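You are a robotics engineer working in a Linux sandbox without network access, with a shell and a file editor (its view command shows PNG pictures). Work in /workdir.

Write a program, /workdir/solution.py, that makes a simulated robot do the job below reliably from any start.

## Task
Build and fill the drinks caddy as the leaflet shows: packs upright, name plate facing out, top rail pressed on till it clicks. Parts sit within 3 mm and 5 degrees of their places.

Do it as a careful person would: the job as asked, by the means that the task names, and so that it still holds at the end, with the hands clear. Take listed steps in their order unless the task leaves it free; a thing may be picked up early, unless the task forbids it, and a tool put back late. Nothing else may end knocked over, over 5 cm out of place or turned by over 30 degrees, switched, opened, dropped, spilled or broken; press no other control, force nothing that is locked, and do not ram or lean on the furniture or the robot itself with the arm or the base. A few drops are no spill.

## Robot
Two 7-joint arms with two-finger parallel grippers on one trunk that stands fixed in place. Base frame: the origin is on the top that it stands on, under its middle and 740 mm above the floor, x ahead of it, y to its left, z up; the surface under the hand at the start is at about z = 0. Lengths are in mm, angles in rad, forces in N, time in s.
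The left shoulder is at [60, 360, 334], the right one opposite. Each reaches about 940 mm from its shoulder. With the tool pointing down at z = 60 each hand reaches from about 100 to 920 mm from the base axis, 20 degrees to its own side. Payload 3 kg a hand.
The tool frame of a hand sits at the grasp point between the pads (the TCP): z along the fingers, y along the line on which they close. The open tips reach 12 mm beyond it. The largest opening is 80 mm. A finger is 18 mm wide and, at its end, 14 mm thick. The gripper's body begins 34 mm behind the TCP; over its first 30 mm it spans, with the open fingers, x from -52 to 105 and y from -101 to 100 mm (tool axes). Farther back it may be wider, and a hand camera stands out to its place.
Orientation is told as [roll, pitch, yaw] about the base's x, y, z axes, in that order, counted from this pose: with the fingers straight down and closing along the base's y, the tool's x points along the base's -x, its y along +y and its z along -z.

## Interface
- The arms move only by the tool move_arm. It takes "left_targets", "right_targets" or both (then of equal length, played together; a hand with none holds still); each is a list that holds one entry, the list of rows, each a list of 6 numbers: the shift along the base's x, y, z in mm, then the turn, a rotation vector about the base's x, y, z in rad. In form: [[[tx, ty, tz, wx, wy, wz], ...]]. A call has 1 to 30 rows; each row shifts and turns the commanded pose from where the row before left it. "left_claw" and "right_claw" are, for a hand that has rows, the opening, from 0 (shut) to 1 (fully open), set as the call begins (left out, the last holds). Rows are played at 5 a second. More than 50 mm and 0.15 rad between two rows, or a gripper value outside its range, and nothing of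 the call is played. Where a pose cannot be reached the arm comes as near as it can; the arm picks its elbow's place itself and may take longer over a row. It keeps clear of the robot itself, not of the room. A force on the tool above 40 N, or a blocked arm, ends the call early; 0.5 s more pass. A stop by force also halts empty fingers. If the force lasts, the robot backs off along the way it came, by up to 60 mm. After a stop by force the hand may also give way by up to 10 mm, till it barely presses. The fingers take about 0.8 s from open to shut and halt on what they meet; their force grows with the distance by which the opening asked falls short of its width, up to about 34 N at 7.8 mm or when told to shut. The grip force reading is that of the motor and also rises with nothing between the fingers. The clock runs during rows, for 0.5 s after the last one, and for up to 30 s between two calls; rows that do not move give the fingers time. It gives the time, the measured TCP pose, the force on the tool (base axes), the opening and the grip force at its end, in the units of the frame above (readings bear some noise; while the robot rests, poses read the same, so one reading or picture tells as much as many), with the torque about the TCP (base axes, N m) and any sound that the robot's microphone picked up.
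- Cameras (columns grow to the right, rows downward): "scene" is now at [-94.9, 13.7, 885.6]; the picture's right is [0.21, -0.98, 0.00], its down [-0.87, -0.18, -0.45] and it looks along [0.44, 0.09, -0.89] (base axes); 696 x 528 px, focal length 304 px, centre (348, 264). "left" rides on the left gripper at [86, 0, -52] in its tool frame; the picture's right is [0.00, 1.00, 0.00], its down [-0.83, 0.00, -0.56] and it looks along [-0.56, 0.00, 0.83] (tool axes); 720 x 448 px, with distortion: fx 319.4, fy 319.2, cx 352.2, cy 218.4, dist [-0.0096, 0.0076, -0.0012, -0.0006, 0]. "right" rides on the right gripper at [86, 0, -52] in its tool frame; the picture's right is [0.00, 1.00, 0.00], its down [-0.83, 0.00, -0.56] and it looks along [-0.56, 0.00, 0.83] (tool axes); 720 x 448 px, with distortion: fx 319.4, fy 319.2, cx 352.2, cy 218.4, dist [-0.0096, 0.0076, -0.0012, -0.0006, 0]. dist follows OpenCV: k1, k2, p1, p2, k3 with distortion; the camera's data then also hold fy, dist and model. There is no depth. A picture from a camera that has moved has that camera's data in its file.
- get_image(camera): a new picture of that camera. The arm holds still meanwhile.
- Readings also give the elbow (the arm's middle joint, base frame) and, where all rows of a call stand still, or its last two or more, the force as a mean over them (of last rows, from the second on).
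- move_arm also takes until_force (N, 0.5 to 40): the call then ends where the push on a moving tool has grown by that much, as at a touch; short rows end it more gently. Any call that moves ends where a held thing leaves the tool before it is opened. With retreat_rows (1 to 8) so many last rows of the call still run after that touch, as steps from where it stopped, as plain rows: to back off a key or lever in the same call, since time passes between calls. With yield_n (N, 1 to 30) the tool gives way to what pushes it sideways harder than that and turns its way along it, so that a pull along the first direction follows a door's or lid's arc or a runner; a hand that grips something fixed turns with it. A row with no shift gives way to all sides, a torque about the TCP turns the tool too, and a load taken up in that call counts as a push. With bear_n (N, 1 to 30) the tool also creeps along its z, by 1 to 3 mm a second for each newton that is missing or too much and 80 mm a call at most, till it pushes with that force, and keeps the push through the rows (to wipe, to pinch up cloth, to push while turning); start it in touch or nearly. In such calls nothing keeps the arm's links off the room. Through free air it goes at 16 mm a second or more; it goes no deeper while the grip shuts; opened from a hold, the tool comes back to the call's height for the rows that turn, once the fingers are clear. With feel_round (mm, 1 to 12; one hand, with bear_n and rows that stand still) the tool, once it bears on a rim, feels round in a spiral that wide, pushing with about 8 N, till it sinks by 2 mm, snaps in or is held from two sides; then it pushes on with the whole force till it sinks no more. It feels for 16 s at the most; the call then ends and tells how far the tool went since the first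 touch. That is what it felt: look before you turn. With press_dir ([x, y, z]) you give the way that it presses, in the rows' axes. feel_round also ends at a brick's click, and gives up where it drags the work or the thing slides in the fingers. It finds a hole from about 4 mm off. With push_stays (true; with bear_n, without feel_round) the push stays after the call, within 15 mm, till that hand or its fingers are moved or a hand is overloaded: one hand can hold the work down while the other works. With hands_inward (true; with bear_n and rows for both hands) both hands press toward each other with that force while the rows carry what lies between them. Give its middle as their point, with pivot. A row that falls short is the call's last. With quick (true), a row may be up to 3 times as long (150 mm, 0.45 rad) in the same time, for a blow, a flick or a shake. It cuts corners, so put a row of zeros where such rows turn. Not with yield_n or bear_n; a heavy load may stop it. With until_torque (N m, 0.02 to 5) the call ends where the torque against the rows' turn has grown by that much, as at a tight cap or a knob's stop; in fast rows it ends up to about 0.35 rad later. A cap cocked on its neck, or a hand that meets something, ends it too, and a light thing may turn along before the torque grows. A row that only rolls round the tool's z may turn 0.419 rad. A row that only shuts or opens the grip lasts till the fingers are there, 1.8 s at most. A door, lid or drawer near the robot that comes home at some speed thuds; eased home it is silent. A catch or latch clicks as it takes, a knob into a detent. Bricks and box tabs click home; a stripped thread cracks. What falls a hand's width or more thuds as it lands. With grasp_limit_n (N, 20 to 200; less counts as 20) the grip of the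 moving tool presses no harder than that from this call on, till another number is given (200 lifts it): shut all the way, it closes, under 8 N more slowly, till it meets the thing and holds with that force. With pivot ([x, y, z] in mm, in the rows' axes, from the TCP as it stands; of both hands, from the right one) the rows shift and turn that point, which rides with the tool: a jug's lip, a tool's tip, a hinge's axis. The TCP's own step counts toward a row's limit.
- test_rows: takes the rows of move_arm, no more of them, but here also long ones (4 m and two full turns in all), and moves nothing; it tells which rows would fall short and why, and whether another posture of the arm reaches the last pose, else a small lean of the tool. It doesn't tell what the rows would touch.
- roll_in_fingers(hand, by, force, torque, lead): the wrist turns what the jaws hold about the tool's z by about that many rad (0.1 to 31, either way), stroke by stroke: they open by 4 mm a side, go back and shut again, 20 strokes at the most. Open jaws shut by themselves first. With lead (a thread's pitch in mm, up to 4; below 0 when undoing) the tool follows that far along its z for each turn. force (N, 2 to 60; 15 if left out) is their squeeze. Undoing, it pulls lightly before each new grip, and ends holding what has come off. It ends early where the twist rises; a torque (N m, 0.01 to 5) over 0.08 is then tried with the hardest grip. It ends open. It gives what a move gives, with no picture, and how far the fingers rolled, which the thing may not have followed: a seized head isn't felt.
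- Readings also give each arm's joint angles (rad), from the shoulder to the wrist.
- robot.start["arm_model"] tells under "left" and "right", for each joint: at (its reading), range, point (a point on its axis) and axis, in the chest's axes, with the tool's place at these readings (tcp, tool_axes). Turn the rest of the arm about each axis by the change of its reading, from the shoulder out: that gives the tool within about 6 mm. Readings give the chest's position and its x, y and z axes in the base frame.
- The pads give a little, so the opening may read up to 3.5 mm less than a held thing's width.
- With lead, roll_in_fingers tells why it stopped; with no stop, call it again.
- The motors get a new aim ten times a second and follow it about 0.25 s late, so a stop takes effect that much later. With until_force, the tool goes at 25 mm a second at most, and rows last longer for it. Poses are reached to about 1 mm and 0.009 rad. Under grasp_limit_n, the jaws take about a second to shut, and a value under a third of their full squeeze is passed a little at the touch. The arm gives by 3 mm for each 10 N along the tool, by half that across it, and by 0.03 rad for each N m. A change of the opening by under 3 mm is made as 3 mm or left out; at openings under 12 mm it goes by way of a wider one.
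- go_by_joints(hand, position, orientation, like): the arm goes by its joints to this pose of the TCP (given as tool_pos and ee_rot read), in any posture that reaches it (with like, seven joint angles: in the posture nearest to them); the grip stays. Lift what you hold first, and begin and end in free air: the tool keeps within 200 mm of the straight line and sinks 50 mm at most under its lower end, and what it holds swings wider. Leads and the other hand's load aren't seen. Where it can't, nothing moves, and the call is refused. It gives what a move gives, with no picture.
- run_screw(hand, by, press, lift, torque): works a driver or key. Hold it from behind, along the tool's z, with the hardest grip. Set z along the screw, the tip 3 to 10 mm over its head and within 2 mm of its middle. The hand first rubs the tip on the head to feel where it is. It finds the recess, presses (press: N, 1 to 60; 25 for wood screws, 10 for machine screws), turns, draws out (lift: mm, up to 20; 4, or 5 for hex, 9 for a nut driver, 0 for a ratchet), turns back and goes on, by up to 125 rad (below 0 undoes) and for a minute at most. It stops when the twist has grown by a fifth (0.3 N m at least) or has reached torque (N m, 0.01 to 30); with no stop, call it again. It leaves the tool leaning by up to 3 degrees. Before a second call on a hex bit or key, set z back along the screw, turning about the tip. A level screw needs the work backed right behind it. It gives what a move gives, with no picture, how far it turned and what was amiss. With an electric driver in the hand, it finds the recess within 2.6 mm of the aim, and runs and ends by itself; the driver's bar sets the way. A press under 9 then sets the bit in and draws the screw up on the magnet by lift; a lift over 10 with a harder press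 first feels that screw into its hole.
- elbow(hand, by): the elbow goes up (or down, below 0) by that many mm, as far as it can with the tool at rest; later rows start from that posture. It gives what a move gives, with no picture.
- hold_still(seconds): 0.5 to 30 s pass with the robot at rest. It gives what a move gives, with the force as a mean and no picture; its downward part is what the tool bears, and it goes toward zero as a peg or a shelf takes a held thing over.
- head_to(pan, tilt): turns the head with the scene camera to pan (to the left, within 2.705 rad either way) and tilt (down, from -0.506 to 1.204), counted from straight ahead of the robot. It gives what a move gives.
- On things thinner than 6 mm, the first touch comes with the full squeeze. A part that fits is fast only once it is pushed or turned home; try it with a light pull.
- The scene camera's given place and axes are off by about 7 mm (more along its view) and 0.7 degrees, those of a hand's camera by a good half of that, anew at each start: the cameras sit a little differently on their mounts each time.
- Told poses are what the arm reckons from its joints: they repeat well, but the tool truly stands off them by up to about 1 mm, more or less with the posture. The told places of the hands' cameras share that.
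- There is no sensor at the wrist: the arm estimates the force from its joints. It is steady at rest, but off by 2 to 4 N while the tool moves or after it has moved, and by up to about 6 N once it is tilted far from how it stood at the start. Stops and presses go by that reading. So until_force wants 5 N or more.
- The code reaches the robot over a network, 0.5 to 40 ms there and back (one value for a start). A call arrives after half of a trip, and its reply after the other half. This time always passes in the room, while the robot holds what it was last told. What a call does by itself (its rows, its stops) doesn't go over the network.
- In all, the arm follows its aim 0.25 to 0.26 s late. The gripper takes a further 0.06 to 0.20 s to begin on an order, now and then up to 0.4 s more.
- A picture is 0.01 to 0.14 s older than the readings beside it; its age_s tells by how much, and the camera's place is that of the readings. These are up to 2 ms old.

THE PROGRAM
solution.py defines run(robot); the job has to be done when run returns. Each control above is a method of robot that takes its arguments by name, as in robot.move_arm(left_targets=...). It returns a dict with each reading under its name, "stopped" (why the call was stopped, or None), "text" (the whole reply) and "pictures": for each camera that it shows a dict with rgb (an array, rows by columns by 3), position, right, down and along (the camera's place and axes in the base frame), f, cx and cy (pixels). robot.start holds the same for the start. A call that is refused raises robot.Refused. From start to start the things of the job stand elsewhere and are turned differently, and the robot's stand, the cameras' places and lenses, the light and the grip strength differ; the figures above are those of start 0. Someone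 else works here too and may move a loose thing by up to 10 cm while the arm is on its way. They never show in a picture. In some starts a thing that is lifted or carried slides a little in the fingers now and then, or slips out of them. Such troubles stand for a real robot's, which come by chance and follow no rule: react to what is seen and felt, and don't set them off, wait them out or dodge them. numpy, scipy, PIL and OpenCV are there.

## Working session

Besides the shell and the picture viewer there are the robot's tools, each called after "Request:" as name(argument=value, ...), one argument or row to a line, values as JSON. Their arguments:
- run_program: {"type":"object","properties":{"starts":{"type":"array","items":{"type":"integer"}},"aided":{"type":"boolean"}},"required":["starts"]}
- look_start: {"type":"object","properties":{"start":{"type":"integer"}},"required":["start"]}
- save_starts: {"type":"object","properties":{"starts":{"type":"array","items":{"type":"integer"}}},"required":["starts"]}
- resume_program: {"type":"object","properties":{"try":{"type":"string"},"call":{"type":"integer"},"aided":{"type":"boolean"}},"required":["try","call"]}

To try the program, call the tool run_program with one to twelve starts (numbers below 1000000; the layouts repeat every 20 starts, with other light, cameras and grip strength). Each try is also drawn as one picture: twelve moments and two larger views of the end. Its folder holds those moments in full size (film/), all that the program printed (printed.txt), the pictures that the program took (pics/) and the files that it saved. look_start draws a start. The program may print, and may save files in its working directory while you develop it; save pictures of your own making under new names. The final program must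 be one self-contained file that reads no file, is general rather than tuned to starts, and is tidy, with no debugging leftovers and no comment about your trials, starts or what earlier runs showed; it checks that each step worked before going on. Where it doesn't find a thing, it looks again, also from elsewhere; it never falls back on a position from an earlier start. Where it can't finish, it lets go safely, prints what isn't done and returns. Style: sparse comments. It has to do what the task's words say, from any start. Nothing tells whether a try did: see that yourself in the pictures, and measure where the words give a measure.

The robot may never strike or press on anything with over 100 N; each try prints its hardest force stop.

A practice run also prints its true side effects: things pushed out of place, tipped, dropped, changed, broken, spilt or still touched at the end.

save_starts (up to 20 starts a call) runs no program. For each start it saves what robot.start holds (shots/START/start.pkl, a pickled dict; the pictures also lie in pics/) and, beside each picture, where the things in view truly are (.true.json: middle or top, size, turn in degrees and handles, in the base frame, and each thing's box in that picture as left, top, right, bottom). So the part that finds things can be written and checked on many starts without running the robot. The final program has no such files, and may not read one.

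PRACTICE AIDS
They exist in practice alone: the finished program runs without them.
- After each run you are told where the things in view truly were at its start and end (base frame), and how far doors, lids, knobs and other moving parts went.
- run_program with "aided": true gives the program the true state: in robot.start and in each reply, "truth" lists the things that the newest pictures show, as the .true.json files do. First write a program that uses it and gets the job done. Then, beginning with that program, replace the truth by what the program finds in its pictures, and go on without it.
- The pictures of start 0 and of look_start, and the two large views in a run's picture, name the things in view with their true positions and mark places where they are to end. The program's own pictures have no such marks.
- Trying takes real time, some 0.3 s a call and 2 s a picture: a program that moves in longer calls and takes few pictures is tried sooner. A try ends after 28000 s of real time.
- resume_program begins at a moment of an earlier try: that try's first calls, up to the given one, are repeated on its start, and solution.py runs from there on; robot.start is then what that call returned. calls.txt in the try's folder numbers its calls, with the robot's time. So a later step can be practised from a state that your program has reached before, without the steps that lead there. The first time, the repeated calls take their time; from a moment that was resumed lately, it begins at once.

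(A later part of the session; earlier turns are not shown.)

```bash
cd /workdir && mkdir -p /tmp/bak && cp -r src /tmp/bak/src_0130 && mkdir -p dev/bak && cp -r src dev/bak/src_0130 && dev/md.sh None && python3 -m py_compile solution.py && tail -5 solution.py && cat src/h_handling.py src/i_job.py
```

```text
    try: _run(Spy(robot))
    except Exception:
        log(traceback.format_exc()); _print(traceback.format_exc()[-600:])
    dump(_views, 'views.pkl'); log('END')
D.stop_after = None


# ---------------------------------------------------------------- choosing grips

# Where along a standing part the pads may go, how far below its top, and where along a lying one.
GRIPS = {PLATE: ((0, -16, 16, -32, 32), (7, 3), (0, -25, 25)), SIDE: ((0, -28, 28, -84, 84), (8, 5), (-28, 28, -84, 84)),
         MIDDLE: ((0, -28, 28, -56, 56), (10,), (-28, 28)), DIVIDER: ((-ROW_Y, ROW_Y), (4.5,), (-ROW_Y, ROW_Y)),
         RAIL: ((0, -25, 25), (7.5,), (0, -40, 40)), PACK: ((0,), (10, 5), (0, -16, 16, -32, 32))}
BODY_HEIGHTS = {MIDDLE: (0, WALL_TOP - GROOVE_FLOOR), RAIL: RAIL.boxes[0, :, 2]}
TILTS = (0, -0.2, 0.2, -0.38, 0.38, -0.6, 0.6, -0.8, 0.8)
OPEN_BY, LET_GO_BY, TIP = 12.0, 3.0, 12.6
# How far above its place a part is when the pictures for aiming are taken.
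AIMING_HEIGHTS = {PLATE: (110, 17), SIDE: (130, 17), MIDDLE: (130, 17), DIVIDER: (70,), PACK: (92,), RAIL: (55,)}

Grip = namedtuple("Grip", "cost arm grasp width spare goal", defaults=[OPEN_BY, None])


def upward(T):
    """The axis of a resting thing that points most nearly up, in its own axes."""
    k = np.abs(T[2, :3]).argmax()
    return np.eye(3)[k] * np.sign(T[2, k])


@functools.lru_cache(maxsize=None)
def grasps(shape, up):
    """The ways to take a part from its side `up`, with the hand's body and its camera clear of the part."""
    up, lo, hi = np.array(up), shape.lo.copy(), shape.hi.copy()
    lo[2], hi[2] = BODY_HEIGHTS.get(shape, (lo[2], hi[2]))
    size, top = hi - lo, (lo + hi) / 2 + up * (hi - lo) / 2
    offsets, depths, lying = GRIPS[shape]
    if not up[2]:
        deepest = size @ np.abs(up) - TIP
        offsets, depths = lying, [depth for depth in (11, 6, 2) if depth < deepest] or [deepest]
    found, body = [], solids(shape.boxes, np.eye(4))
    for across in np.eye(3)[(up == 0) & (size < 60)]:
        along = np.cross(across, up)
        for x, depth, yaw, tilt in itertools.product(offsets, depths, (0, PI), TILTS):
            grasp = pose(top, np.c_[along, across, up]) @ pose((x, 0, -depth), pointing(yaw, tilt))
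            if abs(x) + 8 < size @ np.abs(along) / 2 and separation(solids(np.vstack([HAND, LENS]), grasp), body) > 1:
                cost = abs(x) / 25 + 0.1 * (depths[0] - depth) + abs(across[0] * up[2]) + across[2] * abs(up[0]) * 3
                found.append((cost, grasp, size @ across))
    return found


def grips_from(arm, shape, up):
    return [Grip(cost, arm, grasp, width) for cost, grasp, width in grasps(shape, tuple(up))]


def effort(arm, poses, lift):
    """How awkward it is to hold each tool pose, and to rise from it."""
    costs = [arm.postures(poses + np.outer((0, 0, up, 0), (0, 0, 0, 1)))[1] for up in np.linspace(0, lift, 2 + (lift > 70))]
    return np.max(costs, 0) + 2 * np.arccos(-poses[:, 2, 2].clip(-1, 1)) ** 2


def cheapest(grips, limit=30):
    return sorted((grip for grip in grips if grip.cost < limit), key=lambda grip: grip.cost)


def beside(grip, others):
    """Those of the other grips for which the hand that has this grip leaves room."""
    if not others:
        return []
    poses = np.array([[other.grasp, other.grasp @ pose(-EZ * HOVER)] for other in others])
    theirs = np.vstack([hand(pair, other.width + OPEN_BY) for pair, other in zip(poses, others)])
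    own = hand([grip.grasp, grip.grasp @ pose(-EZ * HOVER)], grip.width + OPEN_BY)
    room = separations(theirs, own, 25).reshape(len(others), -1).min(1)
    return [other._replace(cost=other.cost + (25 - free) / 10) for other, free in zip(others, room) if free > 8]


class Planner(Scene):
    def movable(self, thing, fixed):
        """The loose things that can be got out of a thing's way: packs, and parts of its own kind."""
        return [other for other in self.loose() if other.shape in (PACK, thing.shape) and not other.lost
                and other is not thing and other not in fixed]

    def picks(self, thing, arm, fixed=()):
        """The grips with which an arm reaches a resting thing."""
        def room(grip):
            return separation(hand(shifted(thing.T @ grip.grasp, 2 * EZ), grip.width + grip.spare), obstacles, 8)

        obstacles = self.obstacles([thing, *self.movable(thing, fixed)])
        grips = [grip if room(grip) > 2 else grip._replace(spare=5, cost=grip.cost + 3)
                 for grip in grips_from(arm, thing.shape, upward(thing.T))]
        poses, free = thing.T @ np.array([grip.grasp for grip in grips]), np.array([room(grip) for grip in grips])
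        cost = effort(arm, poses, 60) + (8 - free) / 5 + 100 * (free < 1) + (arm.side in self.parked)
        for missed in thing.missed:
            cost += [2 * (norm(gap(missed.grasp, grip.grasp)[:3]) < 8) + 2 * (missed.arm is arm)
                     + 4 * (missed.arm is arm and np.allclose(missed.grasp, grip.grasp)) for grip in grips]
        return cheapest([grip._replace(cost=grip.cost + more) for grip, more in zip(grips, cost)], 50)

    def deliveries(self, thing, grips, goals):
        """One arm's grips, each with every goal that it reaches."""
        pairs = [grip._replace(goal=goal) for grip in grips for goal in goals if (goal @ grip.grasp)[2, 2] < -0.3][:3000]
        if not pairs:
            return []
        cost = effort(pairs[0].arm, np.array([grip.goal @ grip.grasp for grip in pairs]), AIMING_HEIGHTS[thing.shape][0])
        return cheapest([grip._replace(cost=grip.cost + more) for grip, more in zip(pairs, cost)], 60)

    def least_blocked(self, thing, grips, taking, fixed=()):
        """The grips that have only movable things in their way, and the fewest of those; each with these things."""
        loose = self.movable(thing, fixed)
        bodies, obstacles = [solids(other.boxes, other.T) for other in loose], self.obstacles([thing, *loose])
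        found = []
        for grip, early in itertools.product(grips[:500], (0, 8, 16) if thing.shape is DIVIDER else (0,)):
            swept = []
            if taking:
                swept.append(hand([shifted(thing.T @ grip.grasp, EZ * z) for z in (2, HOVER, 100)], grip.width + grip.spare))
            if grip.goal is not None:
                swept.append(hand([shifted(grip.goal @ grip.grasp, EZ * z) for z in (early, HOVER, 100)], grip.width + LET_GO_BY))
            if separation(np.vstack(swept), obstacles, 4) < 0.5:
                continue
            if grip.goal is not None:
                swept.append(solids(thing.shape.boxes, shifted(grip.goal, EZ * 20)))
            blocking = [other for other, body in zip(loose, bodies) if separation(np.vstack(swept), body, 4) < 3.5]
            found.append((grip._replace(cost=grip.cost + 0.4 * early), blocking))
            if sum(not blocking for _, blocking in found) == 30:
                break
        fewest = min((len(blocking) for _, blocking in found), default=0)
        return sorted((item for item in found if len(item[1]) == fewest), key=lambda item: item[0].cost)

    def last_grips(self, thing, arm, goals, fixed=()):
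        """The grips that an arm could be given in the air to take the thing to one of the goals."""
        grips = self.deliveries(thing, grips_from(arm, thing.shape, EZ), goals)
        grips = {grip.grasp.tobytes(): grip for grip in grips[::-1]}.values()
        return self.least_blocked(thing, cheapest(grips), False, fixed)

    def choose(self, thing, goals, fixed=()):
        """The grip to take a thing with, and the packs that have to make way; without a goal if it has to change hands."""
        picks = {arm: self.picks(thing, arm, fixed) for arm in self.arms.values()}
        direct = cheapest([grip for grips in picks.values() for grip in self.deliveries(thing, grips, goals)], 60)
        options = self.least_blocked(thing, direct, True, fixed)[:1]
        if not options or options[0][1] or options[0][0].cost > 6:
            for arm, grips in picks.items():
                last = self.last_grips(thing, self.other(arm), goals, fixed)
                for grip, blocking in self.least_blocked(thing, grips, True, fixed) if last else ():
                    onward = cheapest(beside(grip, [other for other, _ in last]))
                    if onward:
                        options.append((grip._replace(cost=grip.cost + onward[0].cost + 4), blocking + last[0][1]))
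        if not options and thing.shape is not PACK:
            able = [arm for arm in picks if self.last_grips(thing, arm, goals, fixed)]
            options = [(grip._replace(cost=grip.cost + (15 if arm in able else 22)), blocking) for arm, grips in picks.items()
                       if able for grip, blocking in self.least_blocked(thing, grips, True, fixed)]
        return min(options, key=lambda option: option[0].cost + 6 * len(option[1]), default=(None, None))


# ---------------------------------------------------------------- taking, passing and setting down

class Handler(Planner):
    def fetch(self, thing, goals, waiting=()):
        """Takes the thing so that it can go to one of goals(), after setting aside the packs in the way; gives the arm."""
        for _ in range(12):
            self.find_lost()
            grip, blocking = self.choose(thing, goals(), [*waiting, *(part for part in self.loose() if part.shape is not PACK)])
            if grip is None:
                return None
            if blocking:
                self.set_aside(blocking[0], (*waiting, thing))
            elif self.take(thing, grip):
                return grip.arm
        raise Trouble("it could not be taken")

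    def take(self, thing, grip):
        arm, before = grip.arm, thing.T
        thing.missed.append(grip)
        self.travel(arm, shifted(thing.T @ grip.grasp, EZ * HOVER), grip.width + grip.spare)
        thing.lost = not self.spot([arm.look()], thing)
        if thing.lost or norm(gap(before, thing.T)[:2]) > 4:
            thing.missed.pop()
            return False
        if not self.close_on(thing, grip, EZ):
            return False
        thing.missed = []
        if arm.follow(line(arm.aim, shifted(arm.aim, EZ * 12), 4) + [shifted(arm.aim, EZ * HOVER)]):
            raise Trouble("it is stuck")
        return True

    def close_on(self, thing, grip, away):
        """Comes in from the direction `away` and grips; tells whether that worked."""
        arm, target = grip.arm, thing.T @ grip.grasp
        for start, end in ((22, 12), (12, 0)):
            lag = gap(arm.T, arm.aim) * (end == 0)
            way = [nudged(shifted(target, away * d), lag) for d in (start, end)]
            if arm.follow(way[:end > 0] + line(*way, 4), until_force=10):
                arm.shift(away * 0.8)
                break
        if norm(gap(arm.T, target)[:3]) < 3.5:
            arm.rows([STILL], 0)
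            if max(grip.width - 4.5, 0.5) < arm.width < grip.width + 2:
                miss = gap(np.eye(4), inv(target) @ arm.T) * (1, 0, 1, 0, 1, 0)
                arm.held, arm.grasp = thing, grip.grasp @ nudged(np.eye(4), miss)
                arm.span, arm.opening = arm.width, grip.width
                return True
            arm.rows([STILL], grip.width + grip.spare)
        self.withdraw(arm, away)
        return False

    def withdraw(self, arm, away=EZ):
        arm.shift(away * HOVER, 20, rest=2)

    def let_go(self, arm, by, away=EZ):
        thing, arm.held = arm.held, None
        thing.T = arm.T @ inv(arm.grasp)
        arm.rows([STILL], arm.opening + by)
        self.withdraw(arm, away)

    def feel_grasp(self, arm, view):
        """Measures in a picture how the load sits between the fingers; tells how well that is borne out."""
        shape, axes = arm.held.shape, view.tool[:3, :3]
        start = view.tool @ inv(arm.grasp)
        T = fit([view], shape, snap([view], shape, start, (1.8, 2, 0.6, 0, 0, 0), axes=axes),
                (1.5, 1.5, 0.7, 0.003, 0.008, 0.01), prior=start, axes=axes)
        arm.grasp = inv(T) @ view.tool
        return support([view], shape, T, swell=2)

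    def inspect(self, arm):
        """Shows the load to the other hand's camera from the side, to find how it has slid."""
        other, shape = self.other(arm), arm.held.shape
        cameras = [pose((0, 0, 25), rot(EX * side * (PI / 2 + lean)) @ rot(EY * swing) @ rot(EZ * roll * PI / 2)) @ pose(-EZ * 250)
                   for side in (-1, 1) for lean in (0, 0.3) for swing in (-0.35, 0, 0.35) for roll in range(4)]
        relative = np.array(cameras) @ inv(other.mount)
        here, k = self.meeting(arm, relative, np.zeros(len(relative)))
        if here is None:
            raise Trouble("it cannot be shown to the other hand")
        self.travel(arm, here)
        view = self.view(other, here @ relative[k])
        screens, axes = [(Shape(np.vstack([HAND, finger_boxes(arm.width)])), arm.T)], arm.T[:3, :3]
        random = np.random.default_rng(0)
        slides = random.normal(size=(60000, 6)) * (9, 1, 10, 0, 0.8, 0) * random.random((60000, 1)) ** 0.5
        poses = hunt([view], shape, arm.T @ twisted(np.eye(4), slides) @ inv(arm.grasp), (3, 0.5, 3, 0, 0.05, 0), 8, axes)
        poses = [fit([view], shape, T, (3, 1.5, 3, 0.006, 0.05, 0.006), screens, axes=axes) for T in poses]
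        T = max(poses, key=lambda T: support([view], shape, T, screens, 1))
        if support([view], shape, T, screens, 1) < SEEN:
            raise Trouble("it is not clear to see between the fingers")
        change = gap(inv(arm.grasp), inv(arm.T) @ T) * (1, 0, 1, 0, 1, 0)
        arm.grasp = inv(nudged(inv(arm.grasp), change))
        self.feel_grasp(arm, arm.look())
        self.park(other)

    def passing(self, giver, goals):
        """Where to offer the load, and the other hand's grip: one that suits the goals, or one from which it can come back."""
        def unblocked(arm):
            return [grip for grip, blocking in self.last_grips(thing, arm, goals) if not blocking]

        def returning():
            back = unblocked(giver)
            sides = [grip for up in (EZ, -EZ, EX, -EX) for grip in grips_from(taker, thing.shape, up)]
            return list(itertools.islice((grip for grip in cheapest(beside(own, sides)) if not back or beside(grip, back)), 60))

        thing, taker, own = giver.held, self.other(giver), Grip(0, giver, giver.grasp, giver.opening)
        for options in (lambda: beside(own, unblocked(taker)), returning):
            grips = options()
            if grips:
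                here, k = self.meeting(giver, [inv(giver.grasp) @ grip.grasp for grip in grips], [grip.cost for grip in grips])
                if here is not None:
                    return here, grips[k]
        raise Trouble("the hands cannot meet")

    def hand_over(self, giver, goals):
        thing, taker = giver.held, self.other(giver)
        here, grip = self.passing(giver, goals)
        self.travel(giver, here)
        if self.feel_grasp(giver, giver.look()) < SEEN:
            return self.inspect(giver)
< truncated lines 269-293 >
...) for yaw in np.arange(8) * PI / 4]

    def set_aside(self, pack, waiting=()):
        """Stands a pack on a bare spot, or else lays it there as it lies."""
        for goals in (lambda: self.spots_for(EZ, True), lambda: self.spots_for(EZ), lambda: self.spots_for(upward(pack.T))):
            if self.fetch(pack, goals, waiting):
                return self.set_down(self.ready(pack, goals()))
        raise Trouble("the %s pack cannot be gripped" % pack.name)

    def set_down(self, grip):
        arm, thing, goal = grip.arm, grip.arm.held, grip.goal
        self.travel(arm, shifted(goal, EZ * 25) @ arm.grasp)
        if self.feel_grasp(arm, arm.look()) < SEEN:
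            self.inspect(arm)
            return self.set_down(self.ready(thing, self.spots_for(upward(goal))))
        above, below = (shifted(goal, EZ * z) @ arm.grasp for z in (5, -4))
        arm.follow(line(arm.aim, above, 5, 0.05) + line(above, below, 1.5), until_force=7)
        self.let_go(arm, 20)
        thing.T = pose(thing.T[:3, 3] * (1, 1, 0) + goal[2, 3] * EZ, goal[:3, :3])
        thing.lost = not self.spot([arm.look()], thing, 7)


# ---------------------------------------------------------------- the job

# The heights at which a part that goes straight down changes between creeping and moving freely.
STRAIGHT_IN = {DIVIDER: (50, 43, 26, 19, 4, -3), PACK: (51, 43, 4, -3), RAIL: (40, 33, 18, 10)}
# Where else to try, along the camera's line of sight, in which a picture tells least.
SIDE_STEPS = {DIVIDER: (0, 1.5, -1.5), PACK: (0, 2.5, -2.5), RAIL: (0, 1.6, -1.6)}
# The height under which a part has passed all that it can catch on.
LOOSE_AT = {PLATE: 4.5, SIDE: 4.5, MIDDLE: 4.5, DIVIDER: 19.5, PACK: 20, RAIL: 3}
GROOVE_DEPTH = BASE_TOP - GROOVE_FLOOR


def either_way(x, y, z, yaw=0.0):
    return [flat(x, y, z, yaw), flat(x, y, z, yaw + PI)]


class Job(Handler):
    def steps(self):
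        """The leaflet's steps, each a list of jobs in free order: a name, a shape and the poses on the base that will do."""
        def row(flavours, y):
            return [(name, PACK, either_way(x, y, BASE_TOP)) for name, x in zip(flavours, CELL_X)]

        return [[("name plate", PLATE, [flat(0, PLATE_Y, GROOVE_FLOOR)])],
                [("long side", SIDE, either_way(0, y, GROOVE_FLOOR)) for y in (-SIDE_Y, SIDE_Y)],
                [("middle wall", MIDDLE, either_way(0, 0, GROOVE_FLOOR))],
                [("divider", DIVIDER, either_way(x, 0, BASE_TOP, PI / 2)) for x in NOTCH_X],
                row(BACK_ROW, ROW_Y), row(FRONT_ROW, -ROW_Y),
                [("top rail", RAIL, either_way(0, 0, WALL_TOP))]]

    def goals(self, homes):
        return [self.base.T @ home for home in homes]

    def easiest(self, tasks):
        """Shares out the parts among the tasks; gives the task with the least in its way, and its part."""
        def distance(task):
            return min(norm((self.goals(task[2])[0][:3, 3] - arm.shoulder)[:2]) for arm in self.arms.values())

        tasks = sorted(tasks, key=distance)
        # Close to a shoulder the hand has to lean over the next cells, so they stay empty till then.
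        if tasks[0][1] is PACK and distance(tasks[0]) < 250:
            del tasks[1:]
        things = self.loose(tasks[0][1])
        cost, blocked = np.full((2, len(tasks), len(things)), 99.0)
        for (i, (name, _, homes)), (j, thing) in itertools.product(enumerate(tasks), enumerate(things)):
            if thing.name == name:
                grip, blocking = self.choose(thing, self.goals(homes))
                if grip:
                    cost[i, j], blocked[i, j] = grip.cost, sum(1 if other.shape is PACK else 9 for other in blocking)
        i, j = min(zip(*linear_sum_assignment(cost ** 2 + 30 * (blocked % 9))), key=lambda pair: blocked[pair])
        return tasks[i], things[j]

    def work(self):
        self.todo = self.steps()
        self.survey()
        while self.todo:
            task, thing = self.easiest(self.todo[0])
            self.install(thing, task[2])
            self.todo[0] = [other for other in self.todo[0] if other is not task]
            self.todo = [step for step in self.todo if step]

    def holder(self, thing):
        return next((arm for arm in self.arms.values() if arm.held is thing), None)

    def install(self, thing, homes):
        doubtful = False
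        for _ in range(8):
            try:
                for arm in self.arms.values():
                    if arm.held not in (None, thing):
                        self.set_down(self.ready(arm.held, self.spots_for(EZ)))
                if not self.holder(thing):
                    self.get(thing, homes)
                elif doubtful:
                    self.inspect(self.holder(thing))
                grip = self.ready(thing, self.goals(homes), LOOSE_AT[thing.shape])
                home = min(homes, key=lambda home: norm(gap(self.base.T @ home, grip.goal)[3:]))
                return self.insert(grip.arm, home, doubtful)
            except Trouble as trouble:
                print("%s: %s" % (thing.name, trouble))
                doubtful = bool(self.holder(thing))
        raise Trouble("the %s would not go in" % thing.name)

    def get(self, thing, homes):
        if thing.shape is PLATE:
            self.find_lost()
            self.face_plate(thing)
        if thing.shape is PACK and self.choose(thing, self.goals(homes))[0] is None:
            self.set_aside(thing)
        if not self.fetch(thing, lambda: self.goals(homes)):
            raise Trouble("no grip suits it")

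    def aim(self, arm, home, inspected):
        """Hovers over the place and measures base and load in the same picture."""
        heights = AIMING_HEIGHTS[arm.held.shape]
        for height in heights:
            target = shifted(self.base.T @ home, EZ * height) @ arm.grasp
            if height == heights[0]:
                self.travel(arm, target)
            elif arm.follow(line(arm.aim, target, 5, 0.03), rest=2, until_force=10):
                self.withdraw(arm)
                raise Trouble("something is in its way")
            view = arm.look()
            clear = self.feel_grasp(arm, view)
            if height != heights[0]:
                self.spot([view], self.base, 1.2)
            elif clear < (0.4 if inspected else 0.6):
                raise Trouble("it may have slid in the fingers")
            elif not self.spot([view], self.base):
                self.find_again(self.base)
                raise Trouble("the base has been moved")

    def align(self, arm, target, point, tolerance):
        """Brings a point of the load to where the target would put it. The joints stick, so each try comes from one side."""
        run_up = np.r_[2.5 * np.cross(EZ, arm.outward(target)) + 7 * EZ, 0, 0, 0.02]
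        step = gap(arm.aim, target)
        for _ in range(5):
            arm.rows([step + run_up, STILL, -run_up * (1, 1, 0.4, 1, 1, 1), -run_up * (0, 0, 0.6, 0, 0, 0), STILL])
            turn = gap(arm.T, target)[5]
            error = apply(target, point) - apply(arm.T, point)
            if norm(error[:2]) < tolerance and abs(turn) < tolerance / 70:
                break
            step = np.r_[error - np.cross(EZ * turn, arm.T[:3, :3] @ point), 0, 0, turn]

    def creep(self, arm, poses, force):
        """Goes on from where the tool is as the poses go on from the first, slowly where they lie close."""
        way = poses[:1] + [T for a, b in zip(poses, poses[1:]) for T in line(a, b, 5 if norm(gap(a, b)[:3]) > 14 else 1.8, 0.02)]
        return arm.rows([gap(a, b) for a, b in zip(way, way[1:])], until_force=force)

    def approach(self, arm, target, point, tolerance):
        above = shifted(target, EZ * 7)
        if arm.aim[2, 3] > above[2, 3] and arm.follow(line(arm.aim, above, 5, 0.03), until_force=10):
            self.withdraw(arm)
            raise Trouble("something is in its way")
        self.align(arm, target, apply(inv(arm.grasp), point), tolerance)

    def height(self, arm, goal, point=(0, 0, 0)):
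        return apply(inv(goal) @ arm.T @ inv(arm.grasp), point)[2]

    def tip_in(self, arm, goal):
        """Sets one end of a wall into its groove, pushes it to the groove's end and lowers the rest."""
        length = 2 * arm.held.shape.hi[0]
        lead = np.sign(arm.grasp[0, 3] + 30 * arm.grasp[0, 0])
        corner = EX * lead * length / 2

        def tipped(ahead, aside, z, rise):
            return goal @ pose(corner + (lead * ahead, aside, z), rot(EY * lead * rise / length)) @ pose(-corner) @ arm.grasp

        for aside in (0, 0.8, -0.8, 1.6, -1.6):
            self.approach(arm, tipped(-3, aside, GROOVE_DEPTH + 4, 11), corner, 0.35)
            self.creep(arm, [tipped(-3, aside, z, 11) for z in (GROOVE_DEPTH + 4, 4, -4)], 7)
            if self.height(arm, goal, corner) < GROOVE_DEPTH / 2:
                break
        else:
            return
        self.creep(arm, [tipped(ahead, 0, z, rise) for ahead, z, rise in
                         ((-3, 0, 11), (-2, 2.5, 11), (1.5, 2.5, 9), (2.2, 2.5, 6), (2.9, 2.5, 3), (3.2, 2, 0), (3.2, -4, 0))], 14)

    def lowest(self, arm, goal):
        """How far down the load can come before the hand meets something."""
        obstacles = self.obstacles()
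        return next(z for z in np.r_[-3:60:0.5]
                    if z > 59 or separation(hand(shifted(goal, EZ * max(z, 0)) @ arm.grasp, arm.opening), obstacles, 1) > 0.3)

    def rock(self, arm, across):
        """Bears lightly on the notches and moves to and fro, which lines up the walls."""
        strokes = ((0, 1.5), (1.7, 0.2), (-3.4, 0.2), (4.2, 0.3), (-5, 0.3), (2.5, 0.5))
        rows = [np.r_[(across * aside - EZ * down) / 2, 0, 0, 0] for aside, down in strokes for _ in range(2)]
        arm.rows(rows + [STILL], until_force=22)

    def slide_in(self, arm, goal):
        """Lowers the load straight into its place; where it lands on a rim, tries a little to the sides."""
        shape = arm.held.shape
        heights = np.maximum(STRAIGHT_IN[shape], self.lowest(arm, goal))
        depthwise = (goal @ arm.grasp)[:3, 0] * (1, 1, 0)
        depthwise /= norm(depthwise)

        def descend(aside, heights):
            stopped = self.creep(arm, [shifted(goal, EZ * z + aside) @ arm.grasp for z in heights], 12)
            return not stopped or self.height(arm, goal) < max(heights[-1], 0) + 2.5

        for aside in np.outer(SIDE_STEPS[shape], depthwise):
            start = shifted(goal, EZ * heights[0] + aside) @ arm.grasp
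            self.approach(arm, start, np.zeros(3), 0.6 if shape is PACK else 0.4)
            if descend(aside, heights):
                return
            if shape is DIVIDER and self.height(arm, goal) < NOTCH_DEPTH + 2:
                self.rock(arm, goal[:3, 1])
                high = self.height(arm, goal)
                if descend(aside, [high, *heights[heights < high], heights[-1]]):
                    return
            high = self.height(arm, goal)
            if high < LOOSE_AT[shape] + 1:
                return
            arm.shift(EZ * (heights[0] - high), 8, rest=1)

    def insert(self, arm, home, inspected):
        thing, shape = arm.held, arm.held.shape
        self.aim(arm, home, inspected)
        goal = self.base.T @ home
        if shape in STRAIGHT_IN:
            self.slide_in(arm, goal)
        else:
            self.tip_in(arm, goal)
        if shape is RAIL:
            self.press(arm, goal)
        high = self.height(arm, goal)
        if high > LOOSE_AT[shape] + 1:
            arm.shift(EZ * (min(AIMING_HEIGHTS[shape][0], 70) - high), 10)
            raise Trouble("it stopped %.0f mm above its place" % high)
        self.let_go(arm, LET_GO_BY if shape is PACK else 6)
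        self.check(arm, thing, home)

    def press(self, arm, goal):
        """Pushes the rail home; it has to be heard to click."""
        clicks = arm.clicks
        for force in (33, 38):
            if self.height(arm, goal) < PEG_HEIGHT - 1:
                arm.shift(-EZ * (self.height(arm, goal) + 12), 1.2, until_force=force)
            if arm.clicks > clicks:
                return
        arm.shift(EZ * 40, 10)
        raise Trouble("it did not click")

    def tamp(self, arm, thing, high):
        """Pushes a part that stands high in its place down with the shut fingers."""
        top = thing.middle * (1, 1, 0) + EZ * (thing.T[2, 3] + thing.shape.hi[2] + TIP)
        poses = [pose(top + 12 * EZ, pointing(yaw_of(thing.T) + k * PI / 4, tilt)) for k in range(8) for tilt in (0, -0.3, 0.3)]
        obstacles, sunk = self.obstacles([thing]), -EZ * (12 + high)
        for T, cost in sorted(zip(poses, effort(arm, np.array(poses), 0)), key=lambda pair: pair[1]):
            if cost < 10 and separation(hand([T, shifted(T, sunk)], 0), obstacles, 1) > -1:
                self.travel(arm, T, 0)
                arm.shift(sunk - 4 * EZ, 2, until_force=12)
                return self.withdraw(arm)

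    def sits(self, views, thing, home):
        """Tells whether the pictures show the thing in its place; if not, notes where they show it."""
        shape, screens, goal = thing.shape, self.screens(thing), self.base.T @ home
        seated = fit(views, shape, goal, (1.5, 1.5, 1, 0.02, 0.01, 0.02), screens, (3, 2, 1.3, 1))
        other = fit(views, shape, snap(views, shape, shifted(goal, 6 * EZ), (3, 3, 12, 0, 0, 0), screens), ANYHOW, screens)
        score, doubt = (support(views, shape, T, screens, 2) for T in (seated, other))
        error = gap(goal, other)
        near = norm(error[:2]) < 3.5 and abs(error[2]) < 2.2 and norm(error[3:]) < 0.07
        if score > max(SEEN - 0.1, doubt - 0.15) or (near and doubt > SEEN - 0.1):
            thing.T = goal
            return True
        thing.T, thing.lost = other, doubt < SEEN
        return False

    def check(self, arm, thing, home):
        """Looks whether a part sits in its place, a second time from aside before believing that it does not."""
        thing.T = self.base.T @ home
        for attempt in range(3):
            views = [arm.look()] if thing.shape is PACK and not attempt else self.glance(arm, thing)
            self.spot(views, self.base, 3)
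            thing.lost = False
            if self.sits(views, thing, home):
                thing.home = home
                return
            error = gap(self.base.T @ home, thing.T)
            if attempt == 1 and not thing.lost and norm(error[:2]) < 4 and 2 < error[2] < LOOSE_AT[thing.shape] + 2:
                self.tamp(arm, thing, error[2])
                thing.T = self.base.T @ home
        raise Trouble("it does not sit in its place")

    def finish(self):
        for arm in self.arms.values():
            try:
                if arm.side not in self.parked:
                    self.park(arm)
            except Trouble as trouble:
                print(trouble)


def run(robot):
    job = Job(robot)
    try:
        job.work()
    except Trouble as trouble:
        print("Not finished:", trouble)
    job.finish()
```

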